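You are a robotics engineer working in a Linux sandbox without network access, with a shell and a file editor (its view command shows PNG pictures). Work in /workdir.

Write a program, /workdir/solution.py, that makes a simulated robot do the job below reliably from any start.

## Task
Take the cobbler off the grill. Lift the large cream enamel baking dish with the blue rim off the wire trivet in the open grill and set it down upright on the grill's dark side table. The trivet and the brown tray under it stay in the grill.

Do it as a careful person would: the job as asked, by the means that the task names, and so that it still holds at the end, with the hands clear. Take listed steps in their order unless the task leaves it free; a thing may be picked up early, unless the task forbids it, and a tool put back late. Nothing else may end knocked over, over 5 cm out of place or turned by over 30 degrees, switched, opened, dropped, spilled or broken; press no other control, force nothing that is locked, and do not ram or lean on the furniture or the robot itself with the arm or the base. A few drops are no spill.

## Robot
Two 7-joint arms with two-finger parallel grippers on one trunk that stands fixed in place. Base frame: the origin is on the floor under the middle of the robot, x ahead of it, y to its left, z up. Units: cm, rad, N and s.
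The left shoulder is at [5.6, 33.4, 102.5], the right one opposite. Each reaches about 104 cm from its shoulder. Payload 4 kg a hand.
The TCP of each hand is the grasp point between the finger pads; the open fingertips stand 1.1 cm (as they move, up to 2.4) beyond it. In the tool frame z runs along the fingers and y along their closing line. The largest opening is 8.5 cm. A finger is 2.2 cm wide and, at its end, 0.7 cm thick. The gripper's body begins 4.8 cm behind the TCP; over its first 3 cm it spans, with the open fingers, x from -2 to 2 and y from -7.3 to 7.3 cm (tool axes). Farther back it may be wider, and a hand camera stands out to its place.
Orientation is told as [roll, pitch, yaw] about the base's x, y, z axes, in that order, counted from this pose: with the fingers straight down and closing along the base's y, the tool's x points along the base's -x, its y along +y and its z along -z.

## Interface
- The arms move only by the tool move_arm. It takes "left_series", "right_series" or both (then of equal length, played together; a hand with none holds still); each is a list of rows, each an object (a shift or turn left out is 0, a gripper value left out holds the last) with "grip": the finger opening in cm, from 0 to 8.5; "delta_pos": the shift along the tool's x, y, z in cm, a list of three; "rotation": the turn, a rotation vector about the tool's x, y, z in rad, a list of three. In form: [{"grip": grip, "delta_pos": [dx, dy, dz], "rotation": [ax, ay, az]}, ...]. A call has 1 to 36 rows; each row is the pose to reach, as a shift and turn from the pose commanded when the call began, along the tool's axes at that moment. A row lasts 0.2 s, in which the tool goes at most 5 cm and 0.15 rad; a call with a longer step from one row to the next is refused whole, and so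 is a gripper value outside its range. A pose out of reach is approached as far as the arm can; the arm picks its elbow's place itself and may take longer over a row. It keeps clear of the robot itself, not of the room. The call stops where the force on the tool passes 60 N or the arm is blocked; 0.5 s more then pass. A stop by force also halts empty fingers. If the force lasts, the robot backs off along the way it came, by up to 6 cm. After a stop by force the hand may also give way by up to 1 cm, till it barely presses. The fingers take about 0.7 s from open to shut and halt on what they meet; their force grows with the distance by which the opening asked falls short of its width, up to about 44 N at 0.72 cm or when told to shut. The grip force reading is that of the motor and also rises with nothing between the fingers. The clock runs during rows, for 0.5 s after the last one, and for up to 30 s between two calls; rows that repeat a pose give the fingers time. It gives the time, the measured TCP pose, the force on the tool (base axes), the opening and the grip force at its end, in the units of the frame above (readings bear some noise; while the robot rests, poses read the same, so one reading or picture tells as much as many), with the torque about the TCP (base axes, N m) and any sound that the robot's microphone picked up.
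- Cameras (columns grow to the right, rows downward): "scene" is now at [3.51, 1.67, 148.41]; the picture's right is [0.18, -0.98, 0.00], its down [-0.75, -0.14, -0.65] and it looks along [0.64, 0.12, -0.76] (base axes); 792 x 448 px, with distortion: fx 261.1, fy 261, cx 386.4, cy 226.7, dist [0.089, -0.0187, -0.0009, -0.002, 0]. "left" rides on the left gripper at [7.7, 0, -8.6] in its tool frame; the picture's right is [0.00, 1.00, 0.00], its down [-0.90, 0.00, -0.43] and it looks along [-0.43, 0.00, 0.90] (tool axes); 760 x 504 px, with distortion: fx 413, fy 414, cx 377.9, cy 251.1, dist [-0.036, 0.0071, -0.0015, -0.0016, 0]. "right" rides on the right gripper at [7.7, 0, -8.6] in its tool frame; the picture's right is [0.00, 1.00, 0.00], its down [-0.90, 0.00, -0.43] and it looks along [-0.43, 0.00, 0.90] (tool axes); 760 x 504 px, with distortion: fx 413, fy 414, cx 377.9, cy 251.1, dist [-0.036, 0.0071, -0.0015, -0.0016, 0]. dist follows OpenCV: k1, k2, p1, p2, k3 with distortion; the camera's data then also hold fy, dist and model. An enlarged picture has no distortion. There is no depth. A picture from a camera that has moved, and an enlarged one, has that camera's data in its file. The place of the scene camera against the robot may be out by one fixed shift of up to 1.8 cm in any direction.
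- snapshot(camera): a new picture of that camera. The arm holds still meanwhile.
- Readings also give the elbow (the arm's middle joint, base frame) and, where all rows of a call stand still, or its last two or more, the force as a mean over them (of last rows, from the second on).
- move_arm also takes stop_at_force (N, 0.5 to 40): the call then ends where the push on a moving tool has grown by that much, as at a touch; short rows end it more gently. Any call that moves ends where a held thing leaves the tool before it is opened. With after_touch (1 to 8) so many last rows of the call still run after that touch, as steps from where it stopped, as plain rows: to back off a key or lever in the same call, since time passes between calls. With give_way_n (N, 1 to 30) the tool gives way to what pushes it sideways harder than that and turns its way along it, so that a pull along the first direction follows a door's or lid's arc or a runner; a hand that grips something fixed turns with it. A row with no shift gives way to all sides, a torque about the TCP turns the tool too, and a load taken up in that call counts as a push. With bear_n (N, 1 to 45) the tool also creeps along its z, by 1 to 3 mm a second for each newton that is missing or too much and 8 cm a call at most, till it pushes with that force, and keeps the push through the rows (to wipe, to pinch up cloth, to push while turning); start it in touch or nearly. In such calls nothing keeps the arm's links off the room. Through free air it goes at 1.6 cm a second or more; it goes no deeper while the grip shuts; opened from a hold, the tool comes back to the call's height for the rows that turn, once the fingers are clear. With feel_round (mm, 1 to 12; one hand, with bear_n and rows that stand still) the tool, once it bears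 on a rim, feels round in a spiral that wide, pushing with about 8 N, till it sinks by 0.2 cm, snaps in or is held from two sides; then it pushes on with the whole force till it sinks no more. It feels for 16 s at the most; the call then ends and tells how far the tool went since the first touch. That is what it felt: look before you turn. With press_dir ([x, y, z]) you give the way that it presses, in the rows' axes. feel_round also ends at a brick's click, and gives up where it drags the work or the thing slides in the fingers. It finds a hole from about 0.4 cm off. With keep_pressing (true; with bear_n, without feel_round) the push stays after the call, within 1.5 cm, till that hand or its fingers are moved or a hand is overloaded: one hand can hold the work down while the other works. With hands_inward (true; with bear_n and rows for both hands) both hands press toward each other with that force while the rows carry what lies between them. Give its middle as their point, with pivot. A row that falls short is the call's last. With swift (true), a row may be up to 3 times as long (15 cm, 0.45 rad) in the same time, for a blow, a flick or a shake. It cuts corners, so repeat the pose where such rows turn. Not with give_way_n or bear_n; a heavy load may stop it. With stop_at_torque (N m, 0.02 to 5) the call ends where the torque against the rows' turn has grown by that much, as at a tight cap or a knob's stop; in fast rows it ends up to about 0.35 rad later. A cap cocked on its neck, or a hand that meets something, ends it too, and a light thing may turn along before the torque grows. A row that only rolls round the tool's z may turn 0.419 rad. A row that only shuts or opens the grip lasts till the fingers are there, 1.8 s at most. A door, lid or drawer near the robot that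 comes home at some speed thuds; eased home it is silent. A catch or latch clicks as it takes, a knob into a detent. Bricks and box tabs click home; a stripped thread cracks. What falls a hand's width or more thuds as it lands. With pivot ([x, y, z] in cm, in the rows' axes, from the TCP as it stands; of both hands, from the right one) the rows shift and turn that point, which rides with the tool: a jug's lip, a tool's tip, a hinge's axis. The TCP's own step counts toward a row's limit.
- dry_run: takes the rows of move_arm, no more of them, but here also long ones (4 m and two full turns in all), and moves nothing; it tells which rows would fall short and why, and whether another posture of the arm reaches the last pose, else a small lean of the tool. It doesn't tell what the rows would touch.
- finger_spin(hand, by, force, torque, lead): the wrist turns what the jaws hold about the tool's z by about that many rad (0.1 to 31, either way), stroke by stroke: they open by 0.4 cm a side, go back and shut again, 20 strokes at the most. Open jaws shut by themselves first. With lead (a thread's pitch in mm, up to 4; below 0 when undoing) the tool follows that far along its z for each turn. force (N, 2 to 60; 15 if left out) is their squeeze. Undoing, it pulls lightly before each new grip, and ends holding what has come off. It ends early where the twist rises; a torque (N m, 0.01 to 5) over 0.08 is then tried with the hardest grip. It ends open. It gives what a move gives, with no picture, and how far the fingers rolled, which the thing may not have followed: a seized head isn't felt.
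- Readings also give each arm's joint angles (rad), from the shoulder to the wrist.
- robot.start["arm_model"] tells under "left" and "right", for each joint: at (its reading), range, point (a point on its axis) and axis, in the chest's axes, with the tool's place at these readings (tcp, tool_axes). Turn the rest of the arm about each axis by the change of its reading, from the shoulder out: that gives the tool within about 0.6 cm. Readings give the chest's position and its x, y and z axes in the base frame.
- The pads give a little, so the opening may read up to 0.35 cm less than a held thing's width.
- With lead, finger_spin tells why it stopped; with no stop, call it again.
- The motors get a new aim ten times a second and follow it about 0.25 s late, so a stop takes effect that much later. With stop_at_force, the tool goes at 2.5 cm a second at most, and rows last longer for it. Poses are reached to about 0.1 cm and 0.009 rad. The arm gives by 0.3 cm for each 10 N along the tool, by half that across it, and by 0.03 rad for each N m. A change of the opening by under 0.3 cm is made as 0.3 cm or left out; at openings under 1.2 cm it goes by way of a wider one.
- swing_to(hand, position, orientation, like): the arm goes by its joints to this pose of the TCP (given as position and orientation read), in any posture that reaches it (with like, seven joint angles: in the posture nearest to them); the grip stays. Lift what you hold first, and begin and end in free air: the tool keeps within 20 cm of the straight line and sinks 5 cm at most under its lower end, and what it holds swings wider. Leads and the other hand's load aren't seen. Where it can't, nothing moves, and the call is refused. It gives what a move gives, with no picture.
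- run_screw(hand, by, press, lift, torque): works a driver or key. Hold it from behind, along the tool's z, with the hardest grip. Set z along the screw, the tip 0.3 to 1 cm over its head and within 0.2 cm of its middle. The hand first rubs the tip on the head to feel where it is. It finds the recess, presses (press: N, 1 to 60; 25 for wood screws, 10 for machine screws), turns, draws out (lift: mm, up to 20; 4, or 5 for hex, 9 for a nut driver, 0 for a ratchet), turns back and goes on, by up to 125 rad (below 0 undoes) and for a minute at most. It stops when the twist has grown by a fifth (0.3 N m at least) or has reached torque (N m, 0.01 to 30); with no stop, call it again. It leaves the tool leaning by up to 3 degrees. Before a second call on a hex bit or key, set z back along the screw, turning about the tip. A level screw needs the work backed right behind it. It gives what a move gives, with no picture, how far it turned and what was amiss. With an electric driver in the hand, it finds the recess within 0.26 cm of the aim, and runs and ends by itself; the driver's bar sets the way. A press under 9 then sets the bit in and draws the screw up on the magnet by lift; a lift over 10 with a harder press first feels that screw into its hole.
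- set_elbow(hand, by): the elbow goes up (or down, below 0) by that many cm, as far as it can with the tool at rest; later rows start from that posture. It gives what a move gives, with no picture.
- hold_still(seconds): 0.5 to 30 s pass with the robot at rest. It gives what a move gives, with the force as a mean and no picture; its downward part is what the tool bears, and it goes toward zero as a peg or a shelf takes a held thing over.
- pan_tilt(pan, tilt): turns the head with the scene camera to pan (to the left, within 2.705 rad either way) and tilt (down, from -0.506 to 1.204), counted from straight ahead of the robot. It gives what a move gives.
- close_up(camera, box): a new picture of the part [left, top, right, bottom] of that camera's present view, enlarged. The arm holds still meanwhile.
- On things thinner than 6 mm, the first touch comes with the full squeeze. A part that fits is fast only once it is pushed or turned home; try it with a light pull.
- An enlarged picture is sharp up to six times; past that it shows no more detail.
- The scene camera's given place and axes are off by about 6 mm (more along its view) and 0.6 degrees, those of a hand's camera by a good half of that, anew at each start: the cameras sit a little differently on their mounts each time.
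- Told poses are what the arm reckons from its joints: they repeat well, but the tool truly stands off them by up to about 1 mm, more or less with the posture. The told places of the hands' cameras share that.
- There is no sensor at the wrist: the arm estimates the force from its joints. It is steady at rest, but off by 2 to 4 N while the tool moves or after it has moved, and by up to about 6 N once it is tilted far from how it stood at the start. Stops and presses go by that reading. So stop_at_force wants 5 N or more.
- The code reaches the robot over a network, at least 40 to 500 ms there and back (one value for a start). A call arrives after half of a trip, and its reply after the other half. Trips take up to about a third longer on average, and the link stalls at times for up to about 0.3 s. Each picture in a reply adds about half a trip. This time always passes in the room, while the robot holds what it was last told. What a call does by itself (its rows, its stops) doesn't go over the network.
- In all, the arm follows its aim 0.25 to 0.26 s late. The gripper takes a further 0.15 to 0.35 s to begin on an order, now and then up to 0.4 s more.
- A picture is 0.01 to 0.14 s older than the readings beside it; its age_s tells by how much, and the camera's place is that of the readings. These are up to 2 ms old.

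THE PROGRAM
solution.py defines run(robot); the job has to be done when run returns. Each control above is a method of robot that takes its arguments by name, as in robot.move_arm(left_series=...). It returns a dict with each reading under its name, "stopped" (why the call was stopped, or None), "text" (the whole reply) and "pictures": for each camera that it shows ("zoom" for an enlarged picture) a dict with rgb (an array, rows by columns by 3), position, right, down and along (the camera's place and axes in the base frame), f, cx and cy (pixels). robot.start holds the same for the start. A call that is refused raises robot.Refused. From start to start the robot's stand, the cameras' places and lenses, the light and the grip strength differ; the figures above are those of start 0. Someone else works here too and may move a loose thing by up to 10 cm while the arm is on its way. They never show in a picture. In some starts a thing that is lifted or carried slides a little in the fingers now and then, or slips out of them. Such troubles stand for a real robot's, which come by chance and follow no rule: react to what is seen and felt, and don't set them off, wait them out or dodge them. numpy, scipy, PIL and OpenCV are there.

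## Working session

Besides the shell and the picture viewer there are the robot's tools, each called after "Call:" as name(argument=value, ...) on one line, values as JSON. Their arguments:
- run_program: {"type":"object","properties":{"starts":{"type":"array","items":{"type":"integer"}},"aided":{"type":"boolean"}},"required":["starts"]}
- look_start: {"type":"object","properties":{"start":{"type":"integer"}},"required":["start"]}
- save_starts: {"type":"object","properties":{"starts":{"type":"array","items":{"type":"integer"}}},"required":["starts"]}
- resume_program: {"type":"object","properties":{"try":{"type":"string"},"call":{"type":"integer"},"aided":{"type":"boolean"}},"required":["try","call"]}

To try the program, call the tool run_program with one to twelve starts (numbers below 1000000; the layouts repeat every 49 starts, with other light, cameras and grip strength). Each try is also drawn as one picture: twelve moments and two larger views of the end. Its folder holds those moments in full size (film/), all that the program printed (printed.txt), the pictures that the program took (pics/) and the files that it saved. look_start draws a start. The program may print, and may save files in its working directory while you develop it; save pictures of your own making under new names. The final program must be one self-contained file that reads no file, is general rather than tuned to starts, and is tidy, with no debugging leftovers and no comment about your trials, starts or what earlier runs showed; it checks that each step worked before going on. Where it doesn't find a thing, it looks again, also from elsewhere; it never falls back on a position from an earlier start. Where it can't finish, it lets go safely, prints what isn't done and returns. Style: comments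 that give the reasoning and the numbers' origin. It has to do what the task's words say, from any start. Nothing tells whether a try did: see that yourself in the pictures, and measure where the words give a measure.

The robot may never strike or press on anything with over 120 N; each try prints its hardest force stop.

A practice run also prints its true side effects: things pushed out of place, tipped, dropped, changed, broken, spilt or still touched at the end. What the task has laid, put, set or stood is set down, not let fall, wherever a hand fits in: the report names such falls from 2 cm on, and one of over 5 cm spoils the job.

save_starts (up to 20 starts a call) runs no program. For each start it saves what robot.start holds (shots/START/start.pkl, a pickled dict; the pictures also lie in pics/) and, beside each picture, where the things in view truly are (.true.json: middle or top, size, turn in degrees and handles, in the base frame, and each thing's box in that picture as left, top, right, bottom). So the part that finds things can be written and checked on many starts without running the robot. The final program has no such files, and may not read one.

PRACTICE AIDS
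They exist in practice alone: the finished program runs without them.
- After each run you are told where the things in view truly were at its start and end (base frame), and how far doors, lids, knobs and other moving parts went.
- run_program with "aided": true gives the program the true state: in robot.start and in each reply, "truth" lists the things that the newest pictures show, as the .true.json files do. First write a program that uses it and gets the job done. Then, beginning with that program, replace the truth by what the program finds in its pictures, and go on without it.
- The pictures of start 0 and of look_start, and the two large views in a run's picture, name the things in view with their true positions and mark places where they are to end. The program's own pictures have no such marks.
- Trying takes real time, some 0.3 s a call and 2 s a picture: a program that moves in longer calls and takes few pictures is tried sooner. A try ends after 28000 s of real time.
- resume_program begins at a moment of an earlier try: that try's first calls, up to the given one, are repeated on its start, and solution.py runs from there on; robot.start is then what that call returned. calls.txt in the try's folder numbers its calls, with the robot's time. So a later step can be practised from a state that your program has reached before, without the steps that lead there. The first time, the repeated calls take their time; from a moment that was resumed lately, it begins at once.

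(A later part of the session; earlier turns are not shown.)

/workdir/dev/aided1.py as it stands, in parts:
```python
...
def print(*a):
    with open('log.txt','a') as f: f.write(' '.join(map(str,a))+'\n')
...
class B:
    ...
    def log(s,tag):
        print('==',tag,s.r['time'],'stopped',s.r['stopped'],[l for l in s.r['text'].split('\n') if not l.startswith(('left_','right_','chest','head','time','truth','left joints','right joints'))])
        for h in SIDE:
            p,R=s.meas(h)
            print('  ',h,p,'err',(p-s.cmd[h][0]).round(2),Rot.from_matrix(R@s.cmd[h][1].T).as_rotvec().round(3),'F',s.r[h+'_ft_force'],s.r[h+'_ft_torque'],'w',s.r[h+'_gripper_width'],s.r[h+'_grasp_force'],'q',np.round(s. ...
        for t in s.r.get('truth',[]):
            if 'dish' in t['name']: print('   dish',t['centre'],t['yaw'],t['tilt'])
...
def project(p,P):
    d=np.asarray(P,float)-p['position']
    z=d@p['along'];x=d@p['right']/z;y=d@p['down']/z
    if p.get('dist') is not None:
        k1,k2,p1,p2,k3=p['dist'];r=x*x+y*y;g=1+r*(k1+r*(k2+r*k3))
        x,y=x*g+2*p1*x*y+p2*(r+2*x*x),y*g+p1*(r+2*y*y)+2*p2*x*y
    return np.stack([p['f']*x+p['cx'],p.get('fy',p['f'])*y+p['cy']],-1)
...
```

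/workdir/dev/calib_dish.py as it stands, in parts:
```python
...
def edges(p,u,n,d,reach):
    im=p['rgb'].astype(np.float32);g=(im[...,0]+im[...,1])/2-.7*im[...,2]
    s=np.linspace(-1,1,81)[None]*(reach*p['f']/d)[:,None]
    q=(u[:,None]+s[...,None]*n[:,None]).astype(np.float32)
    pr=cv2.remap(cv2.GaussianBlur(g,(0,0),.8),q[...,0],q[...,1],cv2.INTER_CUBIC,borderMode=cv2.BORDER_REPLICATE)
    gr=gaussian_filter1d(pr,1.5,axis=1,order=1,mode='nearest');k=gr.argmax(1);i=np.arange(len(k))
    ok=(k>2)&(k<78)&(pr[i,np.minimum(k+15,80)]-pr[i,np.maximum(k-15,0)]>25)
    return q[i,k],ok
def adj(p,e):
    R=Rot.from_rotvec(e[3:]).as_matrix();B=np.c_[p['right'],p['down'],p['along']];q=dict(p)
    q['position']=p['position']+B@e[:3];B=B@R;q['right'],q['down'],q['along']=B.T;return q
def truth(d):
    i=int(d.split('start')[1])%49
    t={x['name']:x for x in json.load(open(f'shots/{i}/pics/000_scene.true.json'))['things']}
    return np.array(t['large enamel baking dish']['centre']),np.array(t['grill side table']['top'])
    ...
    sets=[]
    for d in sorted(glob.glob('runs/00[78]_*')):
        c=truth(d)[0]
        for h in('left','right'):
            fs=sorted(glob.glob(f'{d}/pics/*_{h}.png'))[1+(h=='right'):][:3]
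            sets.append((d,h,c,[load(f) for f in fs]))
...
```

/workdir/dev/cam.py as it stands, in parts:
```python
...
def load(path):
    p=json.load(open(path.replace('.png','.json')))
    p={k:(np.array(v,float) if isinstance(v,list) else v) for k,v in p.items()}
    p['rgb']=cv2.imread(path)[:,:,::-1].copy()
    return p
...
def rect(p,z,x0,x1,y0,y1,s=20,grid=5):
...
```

View /workdir/dev/a.png

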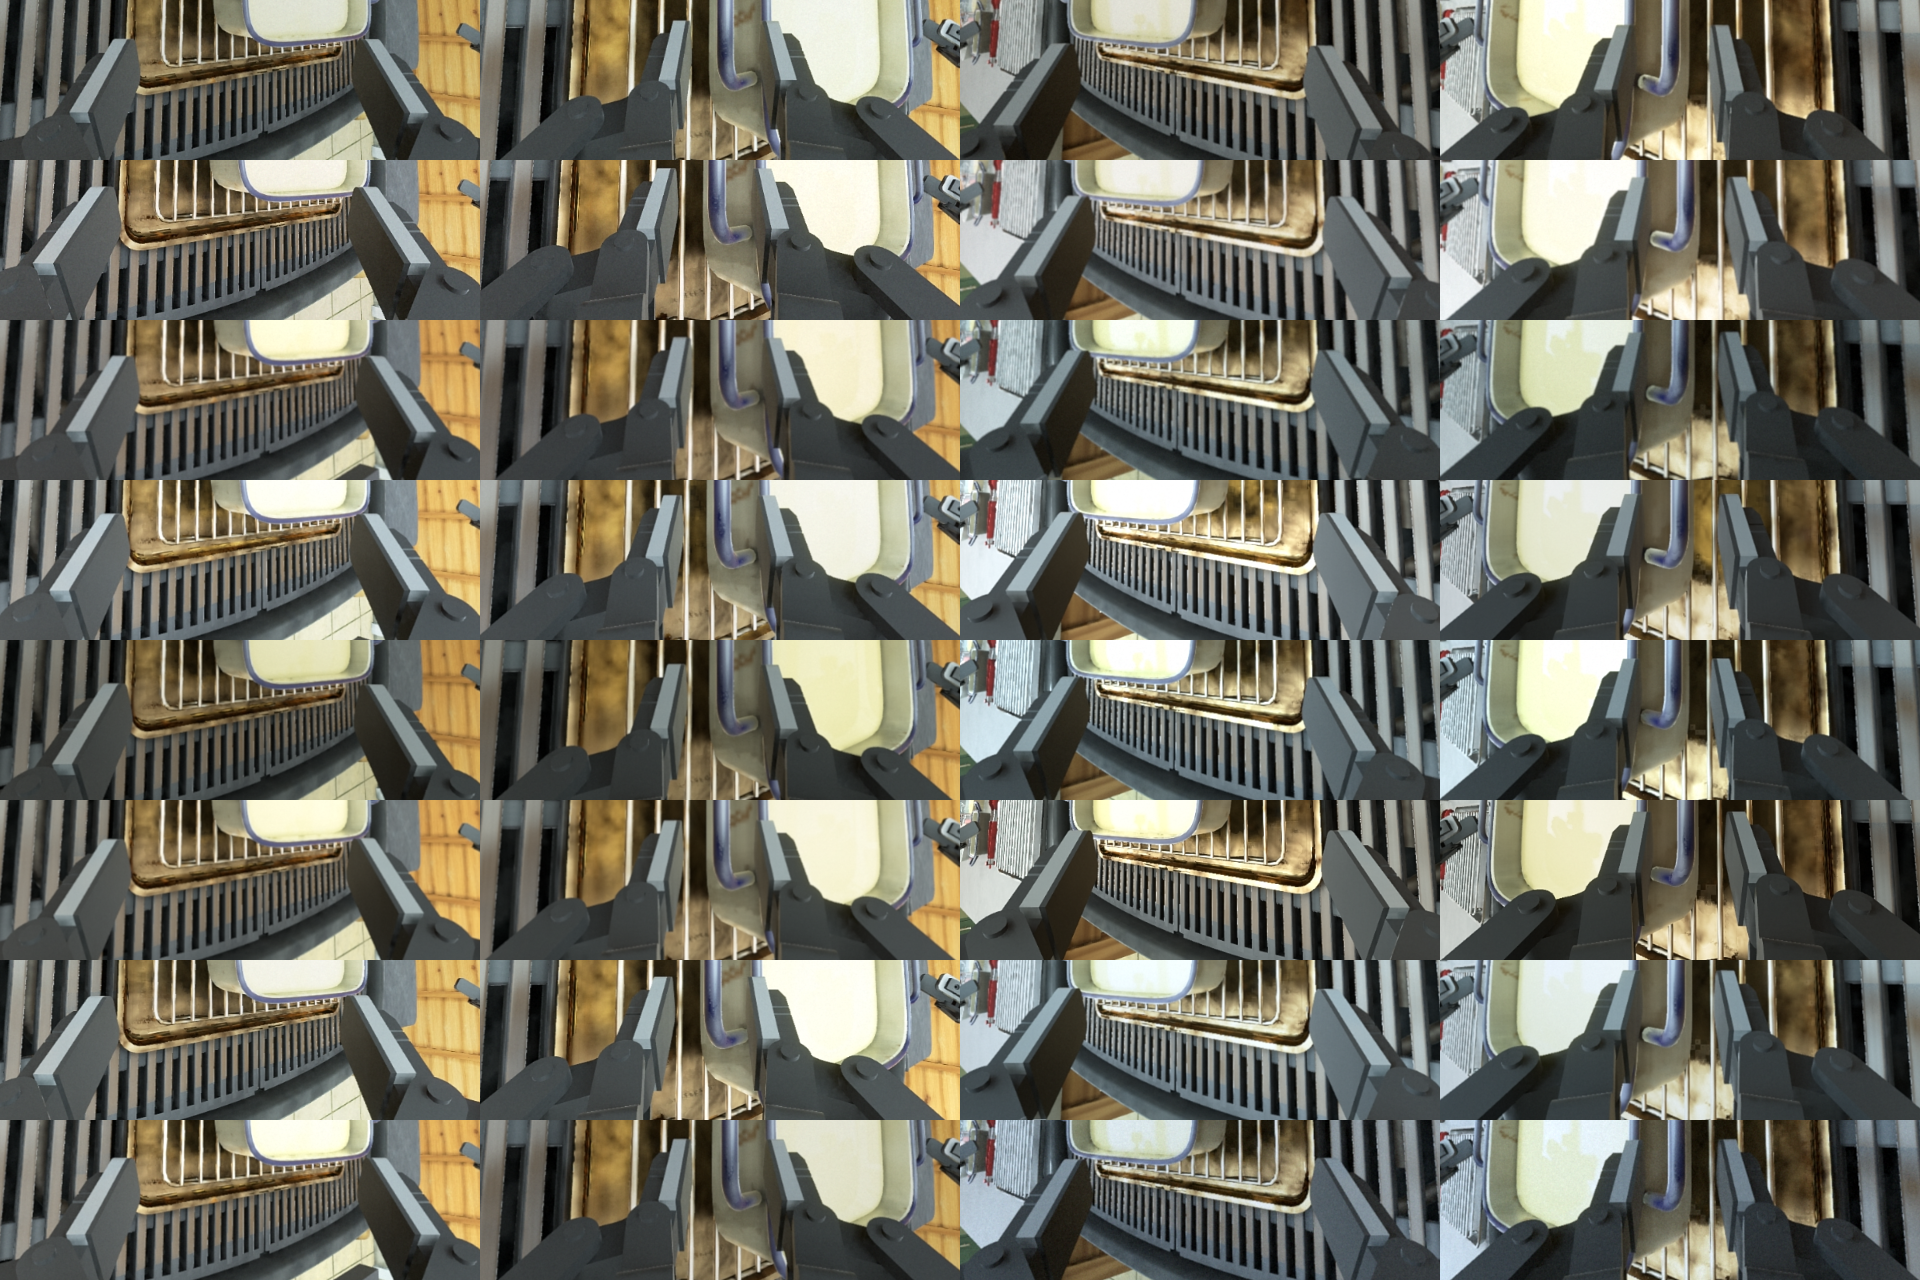

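```bash
cd /workdir; python3 - <<'E'
import sys,glob,pickle;sys.path.insert(0,'dev')
from calib_dish import *
E=pickle.load(open('dev/camerr.pkl','rb'))
ims=[]
for i,h in((11,'left'),(6,'right')):
    s=pickle.load(open(f'shots/{i}/start.pkl','rb'))
    p=adj(s['pictures'][h],E[(f'runs/008_start{i}',h)]-[.037,-.085,.266,0,0,0]);R=Rot.from_euler('xyz',s[h+'_orientation']).as_matrix()@np.diag([-1.,1,-1]);t=np.array(s[h+'_position'])
    im=cv2.resize(p['rgb'][:,:,::-1],None,fx=3,fy=3,interpolation=cv2.INTER_CUBIC)
    for sg in(-1,1):
        for x in(-1.1,1.1):
            for y in(4.255,4.955):
                for z in(1.1,-2.65):
                    u=(project(p,t+R@[x,sg*y,z])+.5)*3
                    cv2.circle(im,tuple(int(v) for v in u),3,(0,0,255) if x>0 else (0,255,0),-1)
    ims.append(im[870:1470,250:2050])
cv2.imwrite('dev/a.png',np.vstack(ims))
E
```

```text
(no output)
```

View /workdir/dev/a.png

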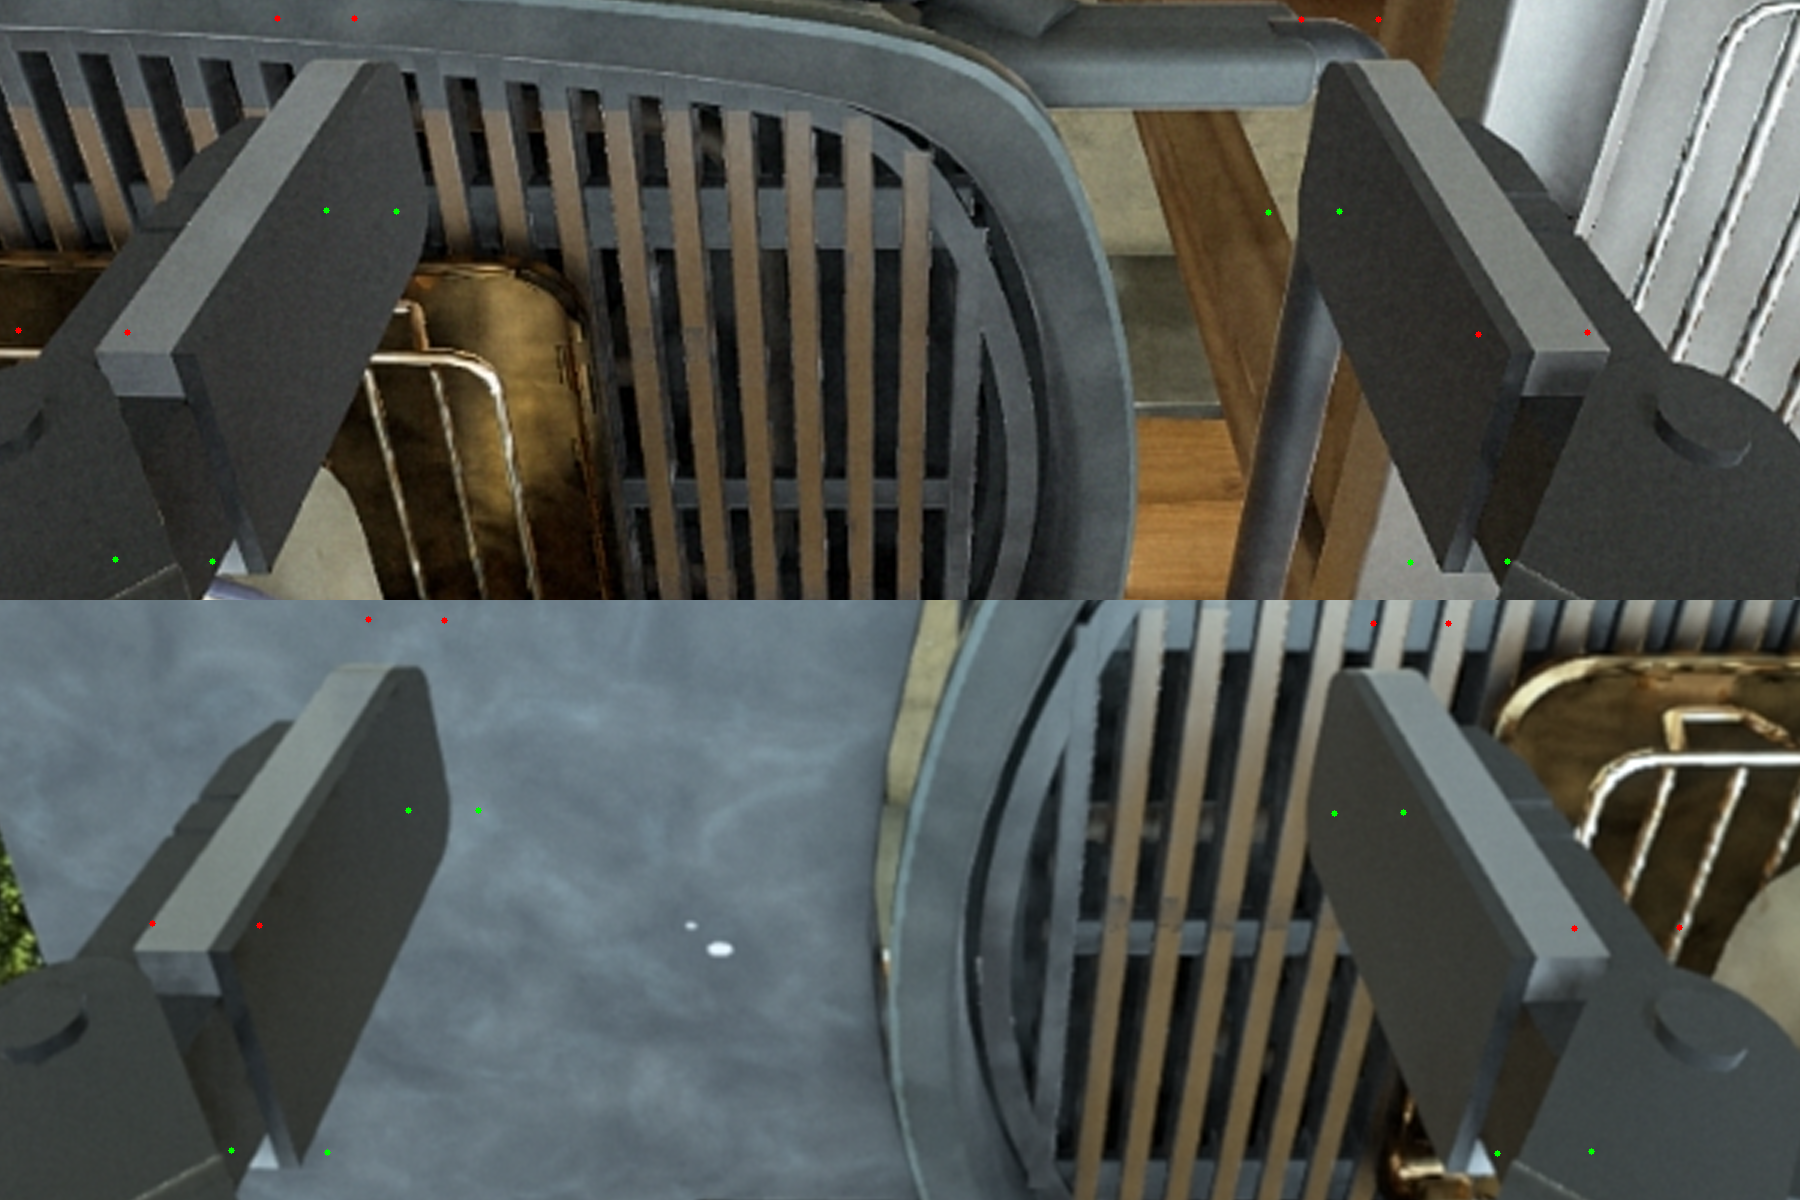

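```bash
cd /workdir; cat > dev/pads.py <<'E'
import sys,glob,pickle;sys.path.insert(0,'dev')
from calib_dish import *
from scipy.ndimage import map_coordinates
from scipy.optimize import minimize
# m: y1,y2,ztip,zbase,xbase,xfar,yface
def padedges(m):
    y1,y2,zt,zb,xb,xf,yf=m
    E=[((1.1,y1,-2.4),(1.1,y1,.6),(0,1,0),1,8),((1.1,y2,-2.4),(1.1,y2,0.),(0,-1,0),1,8),
       ((xf,yf,-2.4),(xf,yf,.6),(1,0,0),0,6),((1.1,4.4,zt),(1.1,4.85,zt),(0,0,1),0,4),
       ((xb,4.5,-2.65),(xb,4.85,-2.65),(1,0,0),1,3),((1.1,4.5,zb),(1.1,4.85,zb),(0,0,1),0,3)]
    P=[];T=[];N=[];S=[]
    for sg in(-1,1):
        f=np.array([1,sg,1])
        for a,b,n,s,k in E:
            a=a*f;b=b*f
            P+=list(np.linspace(a,b,k));T+=[(b-a)/np.linalg.norm(b-a)]*k;N+=[n*f]*k;S+=[s]*k
    return map(np.array,(P,T,N,S))
def toolcam(p,t,R):
    q=dict(p);q['position']=R.T@(p['position']-t)
    for k in('right','down','along'):q[k]=R.T@p[k]
    return q
def grads(p,s):
    g=cv2.GaussianBlur(np.log(p['rgb'].mean(2).astype(np.float32)+20),(0,0),s)
    return np.stack([cv2.Sobel(g,-1,1,0),cv2.Sobel(g,-1,0,1)],-1)/8*s
def score(p,G,m,sh):
    P,T,N,S=padedges(m);u=project(p,P);t=project(p,P+.05*T)-u;t/=np.linalg.norm(t,axis=1)[:,None];n=np.c_[-t[:,1],t[:,0]]
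    n*=np.sign((n*(project(p,P+.05*N)-u)).sum(1))[:,None]
    uv=project(p,P[None]-sh[:,None]).astype(np.float32)
    g=cv2.remap(G,uv[...,0],uv[...,1],cv2.INTER_LINEAR)
    a=(g*n).sum(-1);a=np.where(S,a,abs(a))-abs((g*t).sum(-1))
    return np.tanh(np.maximum(a,0)/.08).mean(1)
def grid(r,s):
    a=np.arange(-r,r+s/2,s);return np.stack(np.meshgrid(a,a,a),-1).reshape(-1,3)
def fit(ps,m):
    best=np.zeros(3)
    for r,s,b in((1.2,.08,2.),(.12,.02,1.)):
        sh=best+grid(r,s);v=sum(score(p,grads(p,b),m,sh) for p in ps)/len(ps);best=sh[v.argmax()]
    return best,v.max()
def startcam(i,h):
    s=pickle.load(open(f'shots/{i}/start.pkl','rb'))
    return toolcam(s['pictures'][h],np.array(s[h+'_position']),Rot.from_euler('xyz',s[h+'_orientation']).as_matrix()@np.diag([-1.,1,-1]))
if __name__=='__main__':
    m=np.array([4.4,4.95,.9,-2.65,.65,-1.1,4.255])
    ps=[startcam(i,h) for i in range(49) for h in('left','right')]
    for it in range(2):
        r=[fit([p],m) for p in ps];sh=np.array([a for a,b in r]);v=np.array([b for a,b in r])
        print(m.round(3),'mean',sh.mean(0).round(3),'sd',sh.std(0).round(3),'max',abs(sh).max(0),np.sort(v)[[0,1,2,5,49]].round(2))
        G=[grads(p,1.3) for p in ps[:40]]
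        for k in (0,1,2,3,4,5):
            d=np.arange(-.2,.21,.02);val=[sum(score(p,g,m+np.eye(7)[k]*x,s[None])[0] for p,g,s in zip(ps,G,sh)) for x in d];m[k]+=d[np.argmax(val)]
    print(m)
    pos=np.array([p['position'] for p in ps]);print('told',pos.mean(0),pos.std(0),'true sd',(pos+sh).std(0))
    ims=[]
    for k in np.argsort(v)[:6]:
        p=ps[k];im=p['rgb'][:,:,::-1].copy();P=list(padedges(m))[0]
        for u in project(p,P-sh[k]): cv2.circle(im,tuple(int(round(x)) for x in u),1,(0,0,255),-1)
        ims.append(im[290:500,60:700])
    cv2.imwrite('dev/a.png',np.vstack([np.hstack(ims[i:i+2]) for i in(0,2,4)]))
E
time python3 dev/pads.py
```

```text
[ 4.4    4.95   0.9   -2.65   0.65  -1.1    4.255] mean [ 0.073  0.07  -0.06 ] sd [0.284 0.238 0.376] max [0.88 0.76 0.88] [0.63 0.65 0.65 0.66 0.71]
[ 4.42   4.93   0.76  -2.67   0.69  -1.08   4.255] mean [ 0.076  0.07  -0.08 ] sd [0.283 0.238 0.379] max [0.9  0.76 0.88] [0.67 0.67 0.68 0.7  0.78]
[ 4.42   4.93   0.76  -2.67   0.69  -1.06   4.255]
told [ 7.67762762 -0.01062062 -8.6186011 ] [0.08863916 0.09295081 0.04694635] true sd [0.26139856 0.2233223  0.36722181]
real	1m0.382s
user	0m51.827s
sys	0m10.616s
```

View /workdir/dev/a.png

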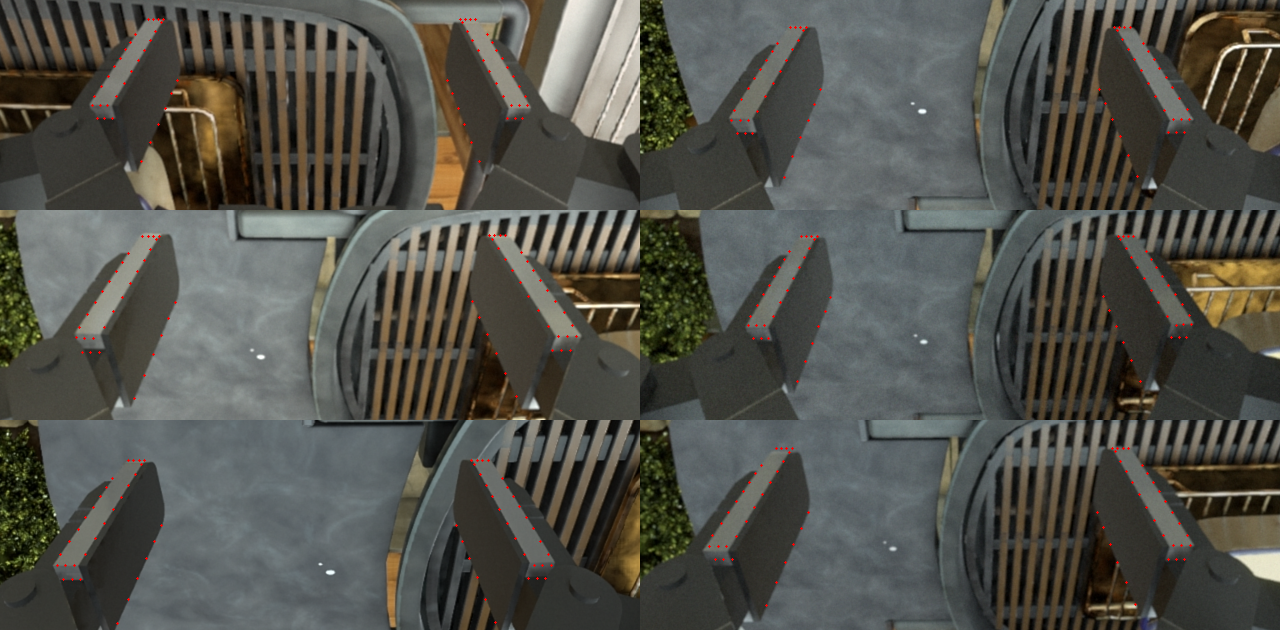

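```bash
cd /workdir; cat > dev/calib2.py <<'E'
import sys;sys.path.insert(0,'dev')
from pads import *
import os
from scipy.sparse import lil_matrix
PM=np.array([4.42,4.93,.76,-2.67,.69,-1.07,4.255])
if not os.path.exists('dev/shifts.pkl'):
    pickle.dump({(i,h):fit([startcam(i,h)],PM)[0] for i in list(range(13))+[48] for h in('left','right')},open('dev/shifts.pkl','wb'))
SH=pickle.load(open('dev/shifts.pkl','rb'))
def corr(p,i,h):
    s=startcam(i,h);A=np.c_[s['right'],s['down'],s['along']];B=np.c_[p['right'],p['down'],p['along']]
    q=dict(p);q['position']=p['position']+B@A.T@SH[i,h];return q
def adj2(p,e):
    w=e[3:];piv=np.array([0,2.8,11.])
    return adj(p,np.r_[e[:3]+piv-Rot.from_rotvec(w).apply(piv),w])
if __name__=='__main__':
    sets=[]
    for d in sorted(glob.glob('runs/00[78]_*')):
        c=truth(d)[0];i=int(d.split('start')[1])
        for h in('left','right'):
            fs=sorted(glob.glob(f'{d}/pics/*_{h}.png'))[1+(h=='right'):][:3]
            sets.append((d,h,c,[corr(load(f),i,h) for f in fs]))
    # a,b,r,z,rho, drop of paint edge on walls facing camera, bar y, bar z, bar rho
    m=np.array([13.8,8.9,4.2,98.6,.27,0.,17.6,98.9,.5]);E=np.zeros((len(sets),6));NM=len(m)
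    def geo(m,p,c,h):
        sg=1 if h=='left' else -1
        P,N=rim(*m[:3]);P=P+[c[0],c[1],m[3]]
        v=P-p['position'];v/=np.linalg.norm(v,axis=1)[:,None];fac=np.maximum((v*N).sum(1),0)
        k=N[:,1]*sg>.97
        Bp=np.c_[np.linspace(-1,2.3,8)+c[0],np.full(8,c[1]+sg*m[6]),np.full(8,m[7])];Bn=np.tile([0,sg,0.],(8,1))
        return [sil(p,P,N,(m[4]+m[5]*fac)[:,None]),sil(p,P[k],N[k],m[4],1),sil(p,Bp,Bn,m[8],1),sil(p,Bp,Bn,m[8],-1)]
    for reach in(.9,.5,.4,.3):
        obs=[]
        for (d,h,c,ps),e in zip(sets,E):
            o=[]
            for p in ps:
                oo=[]
                for u,n,dd in geo(m,adj2(p,e),c,h):
                    q,ok=edges(p,u,n,dd,reach);ok&=u[:,1]<(.66 if p is ps[0] else .55)*p['rgb'].shape[0];oo.append((q,n,ok))
                o.append(oo)
            obs.append(o)
        def res1(m,e,k):
            d,h,c,ps=sets[k];r=[3*e/[.06,.06,.06,.005,.005,.005]]
            for p,oo in zip(ps,obs[k]):
                for (u,_,_),(q,n,ok) in zip(geo(m,adj2(p,e),c,h),oo): 
                    x=((u-q)*n).sum(1)[ok];r.append(x/(1+x*x)**.25)
            return np.concatenate(r)
        L=[len(res1(m,E[k],k)) for k in range(len(sets))];S=lil_matrix((sum(L),NM+6*len(sets)));S[:,:NM]=1
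        for k in range(len(sets)): S[sum(L[:k]):sum(L[:k+1]),NM+6*k:NM+6+6*k]=1
        r=least_squares(lambda x:np.concatenate([res1(x[:NM],x[NM+6*k:NM+6+6*k],k) for k in range(len(sets))]),np.r_[m,E.ravel()],jac_sparsity=S,x_scale='jac',max_nfev=25)
        m=r.x[:NM];E=r.x[NM:].reshape(-1,6);print(reach,m.round(3),np.median(abs(r.fun)))
    print('mean L',E[::2].mean(0).round(3),'R',E[1::2].mean(0).round(3),'sd',E.std(0).round(4))
    pickle.dump({(s[0],s[1]):e for s,e in zip(sets,E)},open('dev/camerr2.pkl','wb'))
E
time python3 dev/calib2.py
python3 - <<'E'
import sys;sys.path.insert(0,'/workdir/dev')
from calib2 import *
E=pickle.load(open('dev/camerr2.pkl','rb'))
ims=[]
for d,i in(('runs/008_start5',5),('runs/008_start6',6)):
    c,T=truth(d);f=sorted(glob.glob(d+'/pics/*_right.png'))[1]
    p=adj2(corr(load(f),i,'right'),E[d,'right']);p['position']=p['position']-T
    ims.append(rect(p,0,-28,26,-22,26,16))
cv2.imwrite('dev/a.png',np.hstack(ims))
E
```

```text
0.9 [13.885  9.168  4.331 98.718  0.265 -0.223 18.154 99.502  0.364] 0.4747406869733848
0.5 [13.894  9.176  4.296 98.722  0.274 -0.229 17.791 99.212  0.381] 0.47062193261609003
0.4 [13.896  9.174  4.286 98.726  0.272 -0.223 17.786 99.197  0.377] 0.464291680187244
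0.3 [13.933  9.169  4.288 98.754  0.27  -0.173 17.72  99.113  0.371] 0.47554046340337475
mean L [-0.01  -0.017 -0.004  0.001  0.001 -0.   ] R [-0.014  0.014  0.008 -0.002 -0.001 -0.002] sd [0.1061 0.0451 0.0224 0.0053 0.0033 0.0035]
real	1m2.522s
user	1m1.139s
sys	0m1.824s
```

View /workdir/dev/a.png

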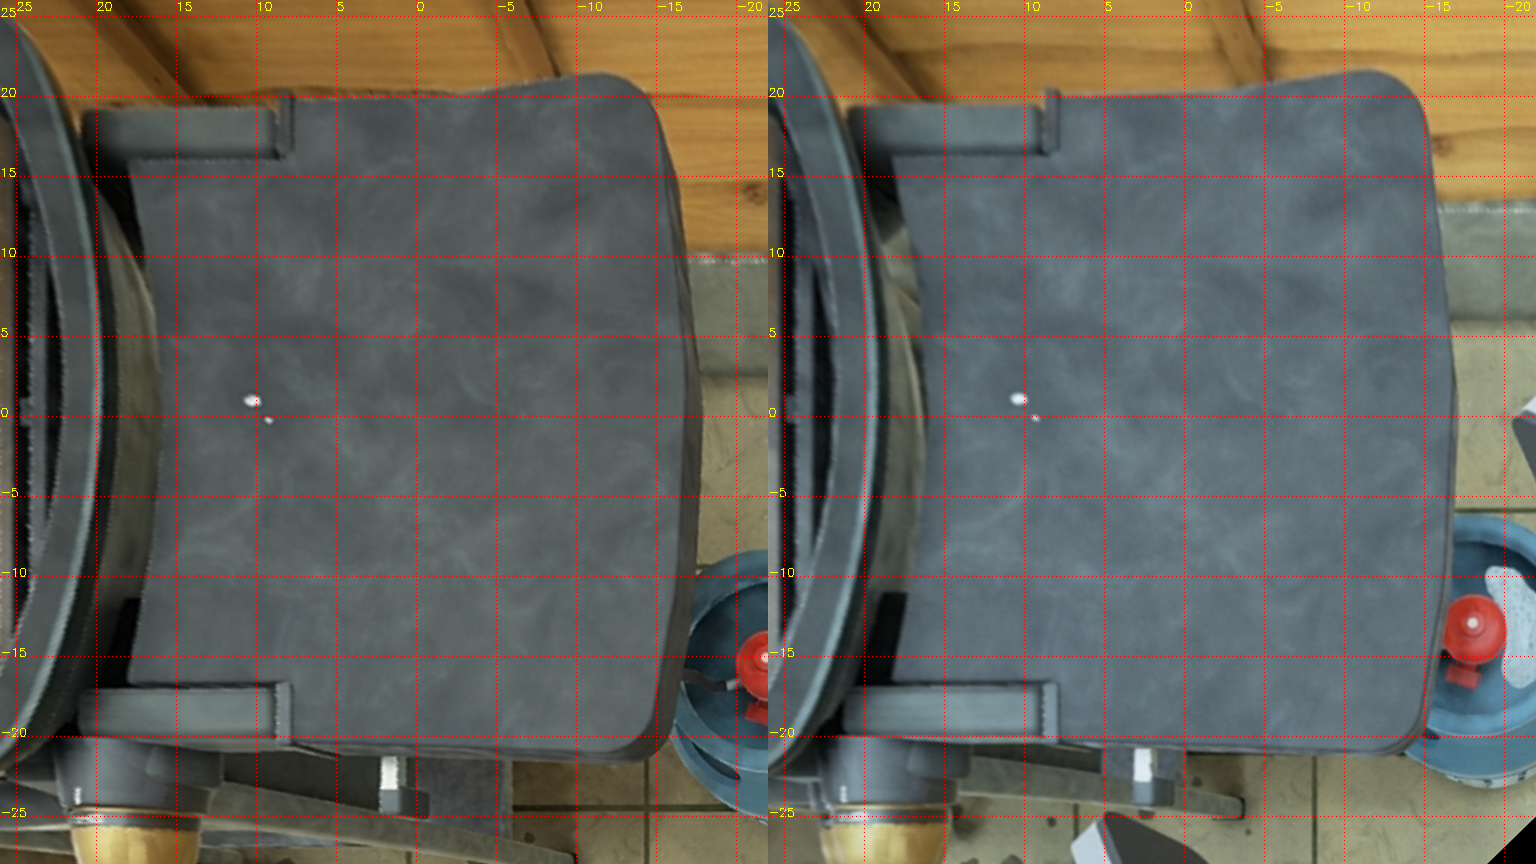

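```bash
cd /workdir; grep -A3 -E "== (lift|carry|lower|hold)" runs/008_start6/log.txt | cut -c1-140 | grep -v "^--" | sed -n '5,8p;21,24p;29,32p'; python3 - <<'E'
import cv2,glob,numpy as np
rows=[]
for d in('runs/008_start6','runs/008_start48'):
    r=[]
    for h in('left','right'):
        for f in sorted(glob.glob(f'{d}/pics/*_{h}.png'))[-3:-1]:
            r.append(cv2.imread(f)[100:500,230:530])
    rows.append(np.hstack(r))
cv2.imwrite('dev/a.png',np.vstack(rows))
E
```

```text
== lift 32.2 stopped None []
   left [ 70.31  40.58 101.8 ] err [ 0.02 -0.06 -0.14] [-0.002  0.007 -0.005] F [-1.8, -2.8, -8.0] [0.2, 0.26, 0.05] w 0.8 22.2 q [-0.55  0.
   right [ 70.29   5.06 101.75] err [ 0.    0.1  -0.19] [-0.003  0.007  0.005] F [1.4, 4.3, -13.0] [0.18, -0.09, -0.02] w 0.8 22.6 q [ 0.35 
   dish [70.5, 22.8, 98.6] -90.0 0
== carry 46.7 stopped None []
   left [ 69.83 -17.84 101.57] err [ 0.04  0.32 -0.37] [0.004 0.007 0.   ] F [-1.4, 7.5, -7.4] [0.26, 0.29, 0.05] w 0.83 23.1 q [ 0.67  0.75
   right [ 69.66 -54.4  101.79] err [-0.13 -0.56 -0.15] [-0.008  0.001 -0.005] F [0.1, -3.7, -13.2] [-0.04, -0.11, -0.16] w 0.83 22.8 q [-0.
   dish [69.9, -36.1, 98.0] -90.0 0
== hold 52.9 stopped None []
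   left [ 69.77 -18.08  95.63] err [-0.03 -0.07  0.  ] [0. 0. 0.] F [0.0, 4.8, -3.6] [0.35, 0.52, 0.01] w 0.83 23.1 q [ 0.57  0.83 -0.06  1.
   right [ 69.66 -54.64  95.68] err [-0.06 -0.07  0.01] [0. 0. 0.] F [2.6, -0.3, -11.0] [-0.09, 0.03, 0.06] w 0.83 22.2 q [-0.69  0.91  0.03
   dish [69.9, -36.3, 92.0] -90.0 0
```

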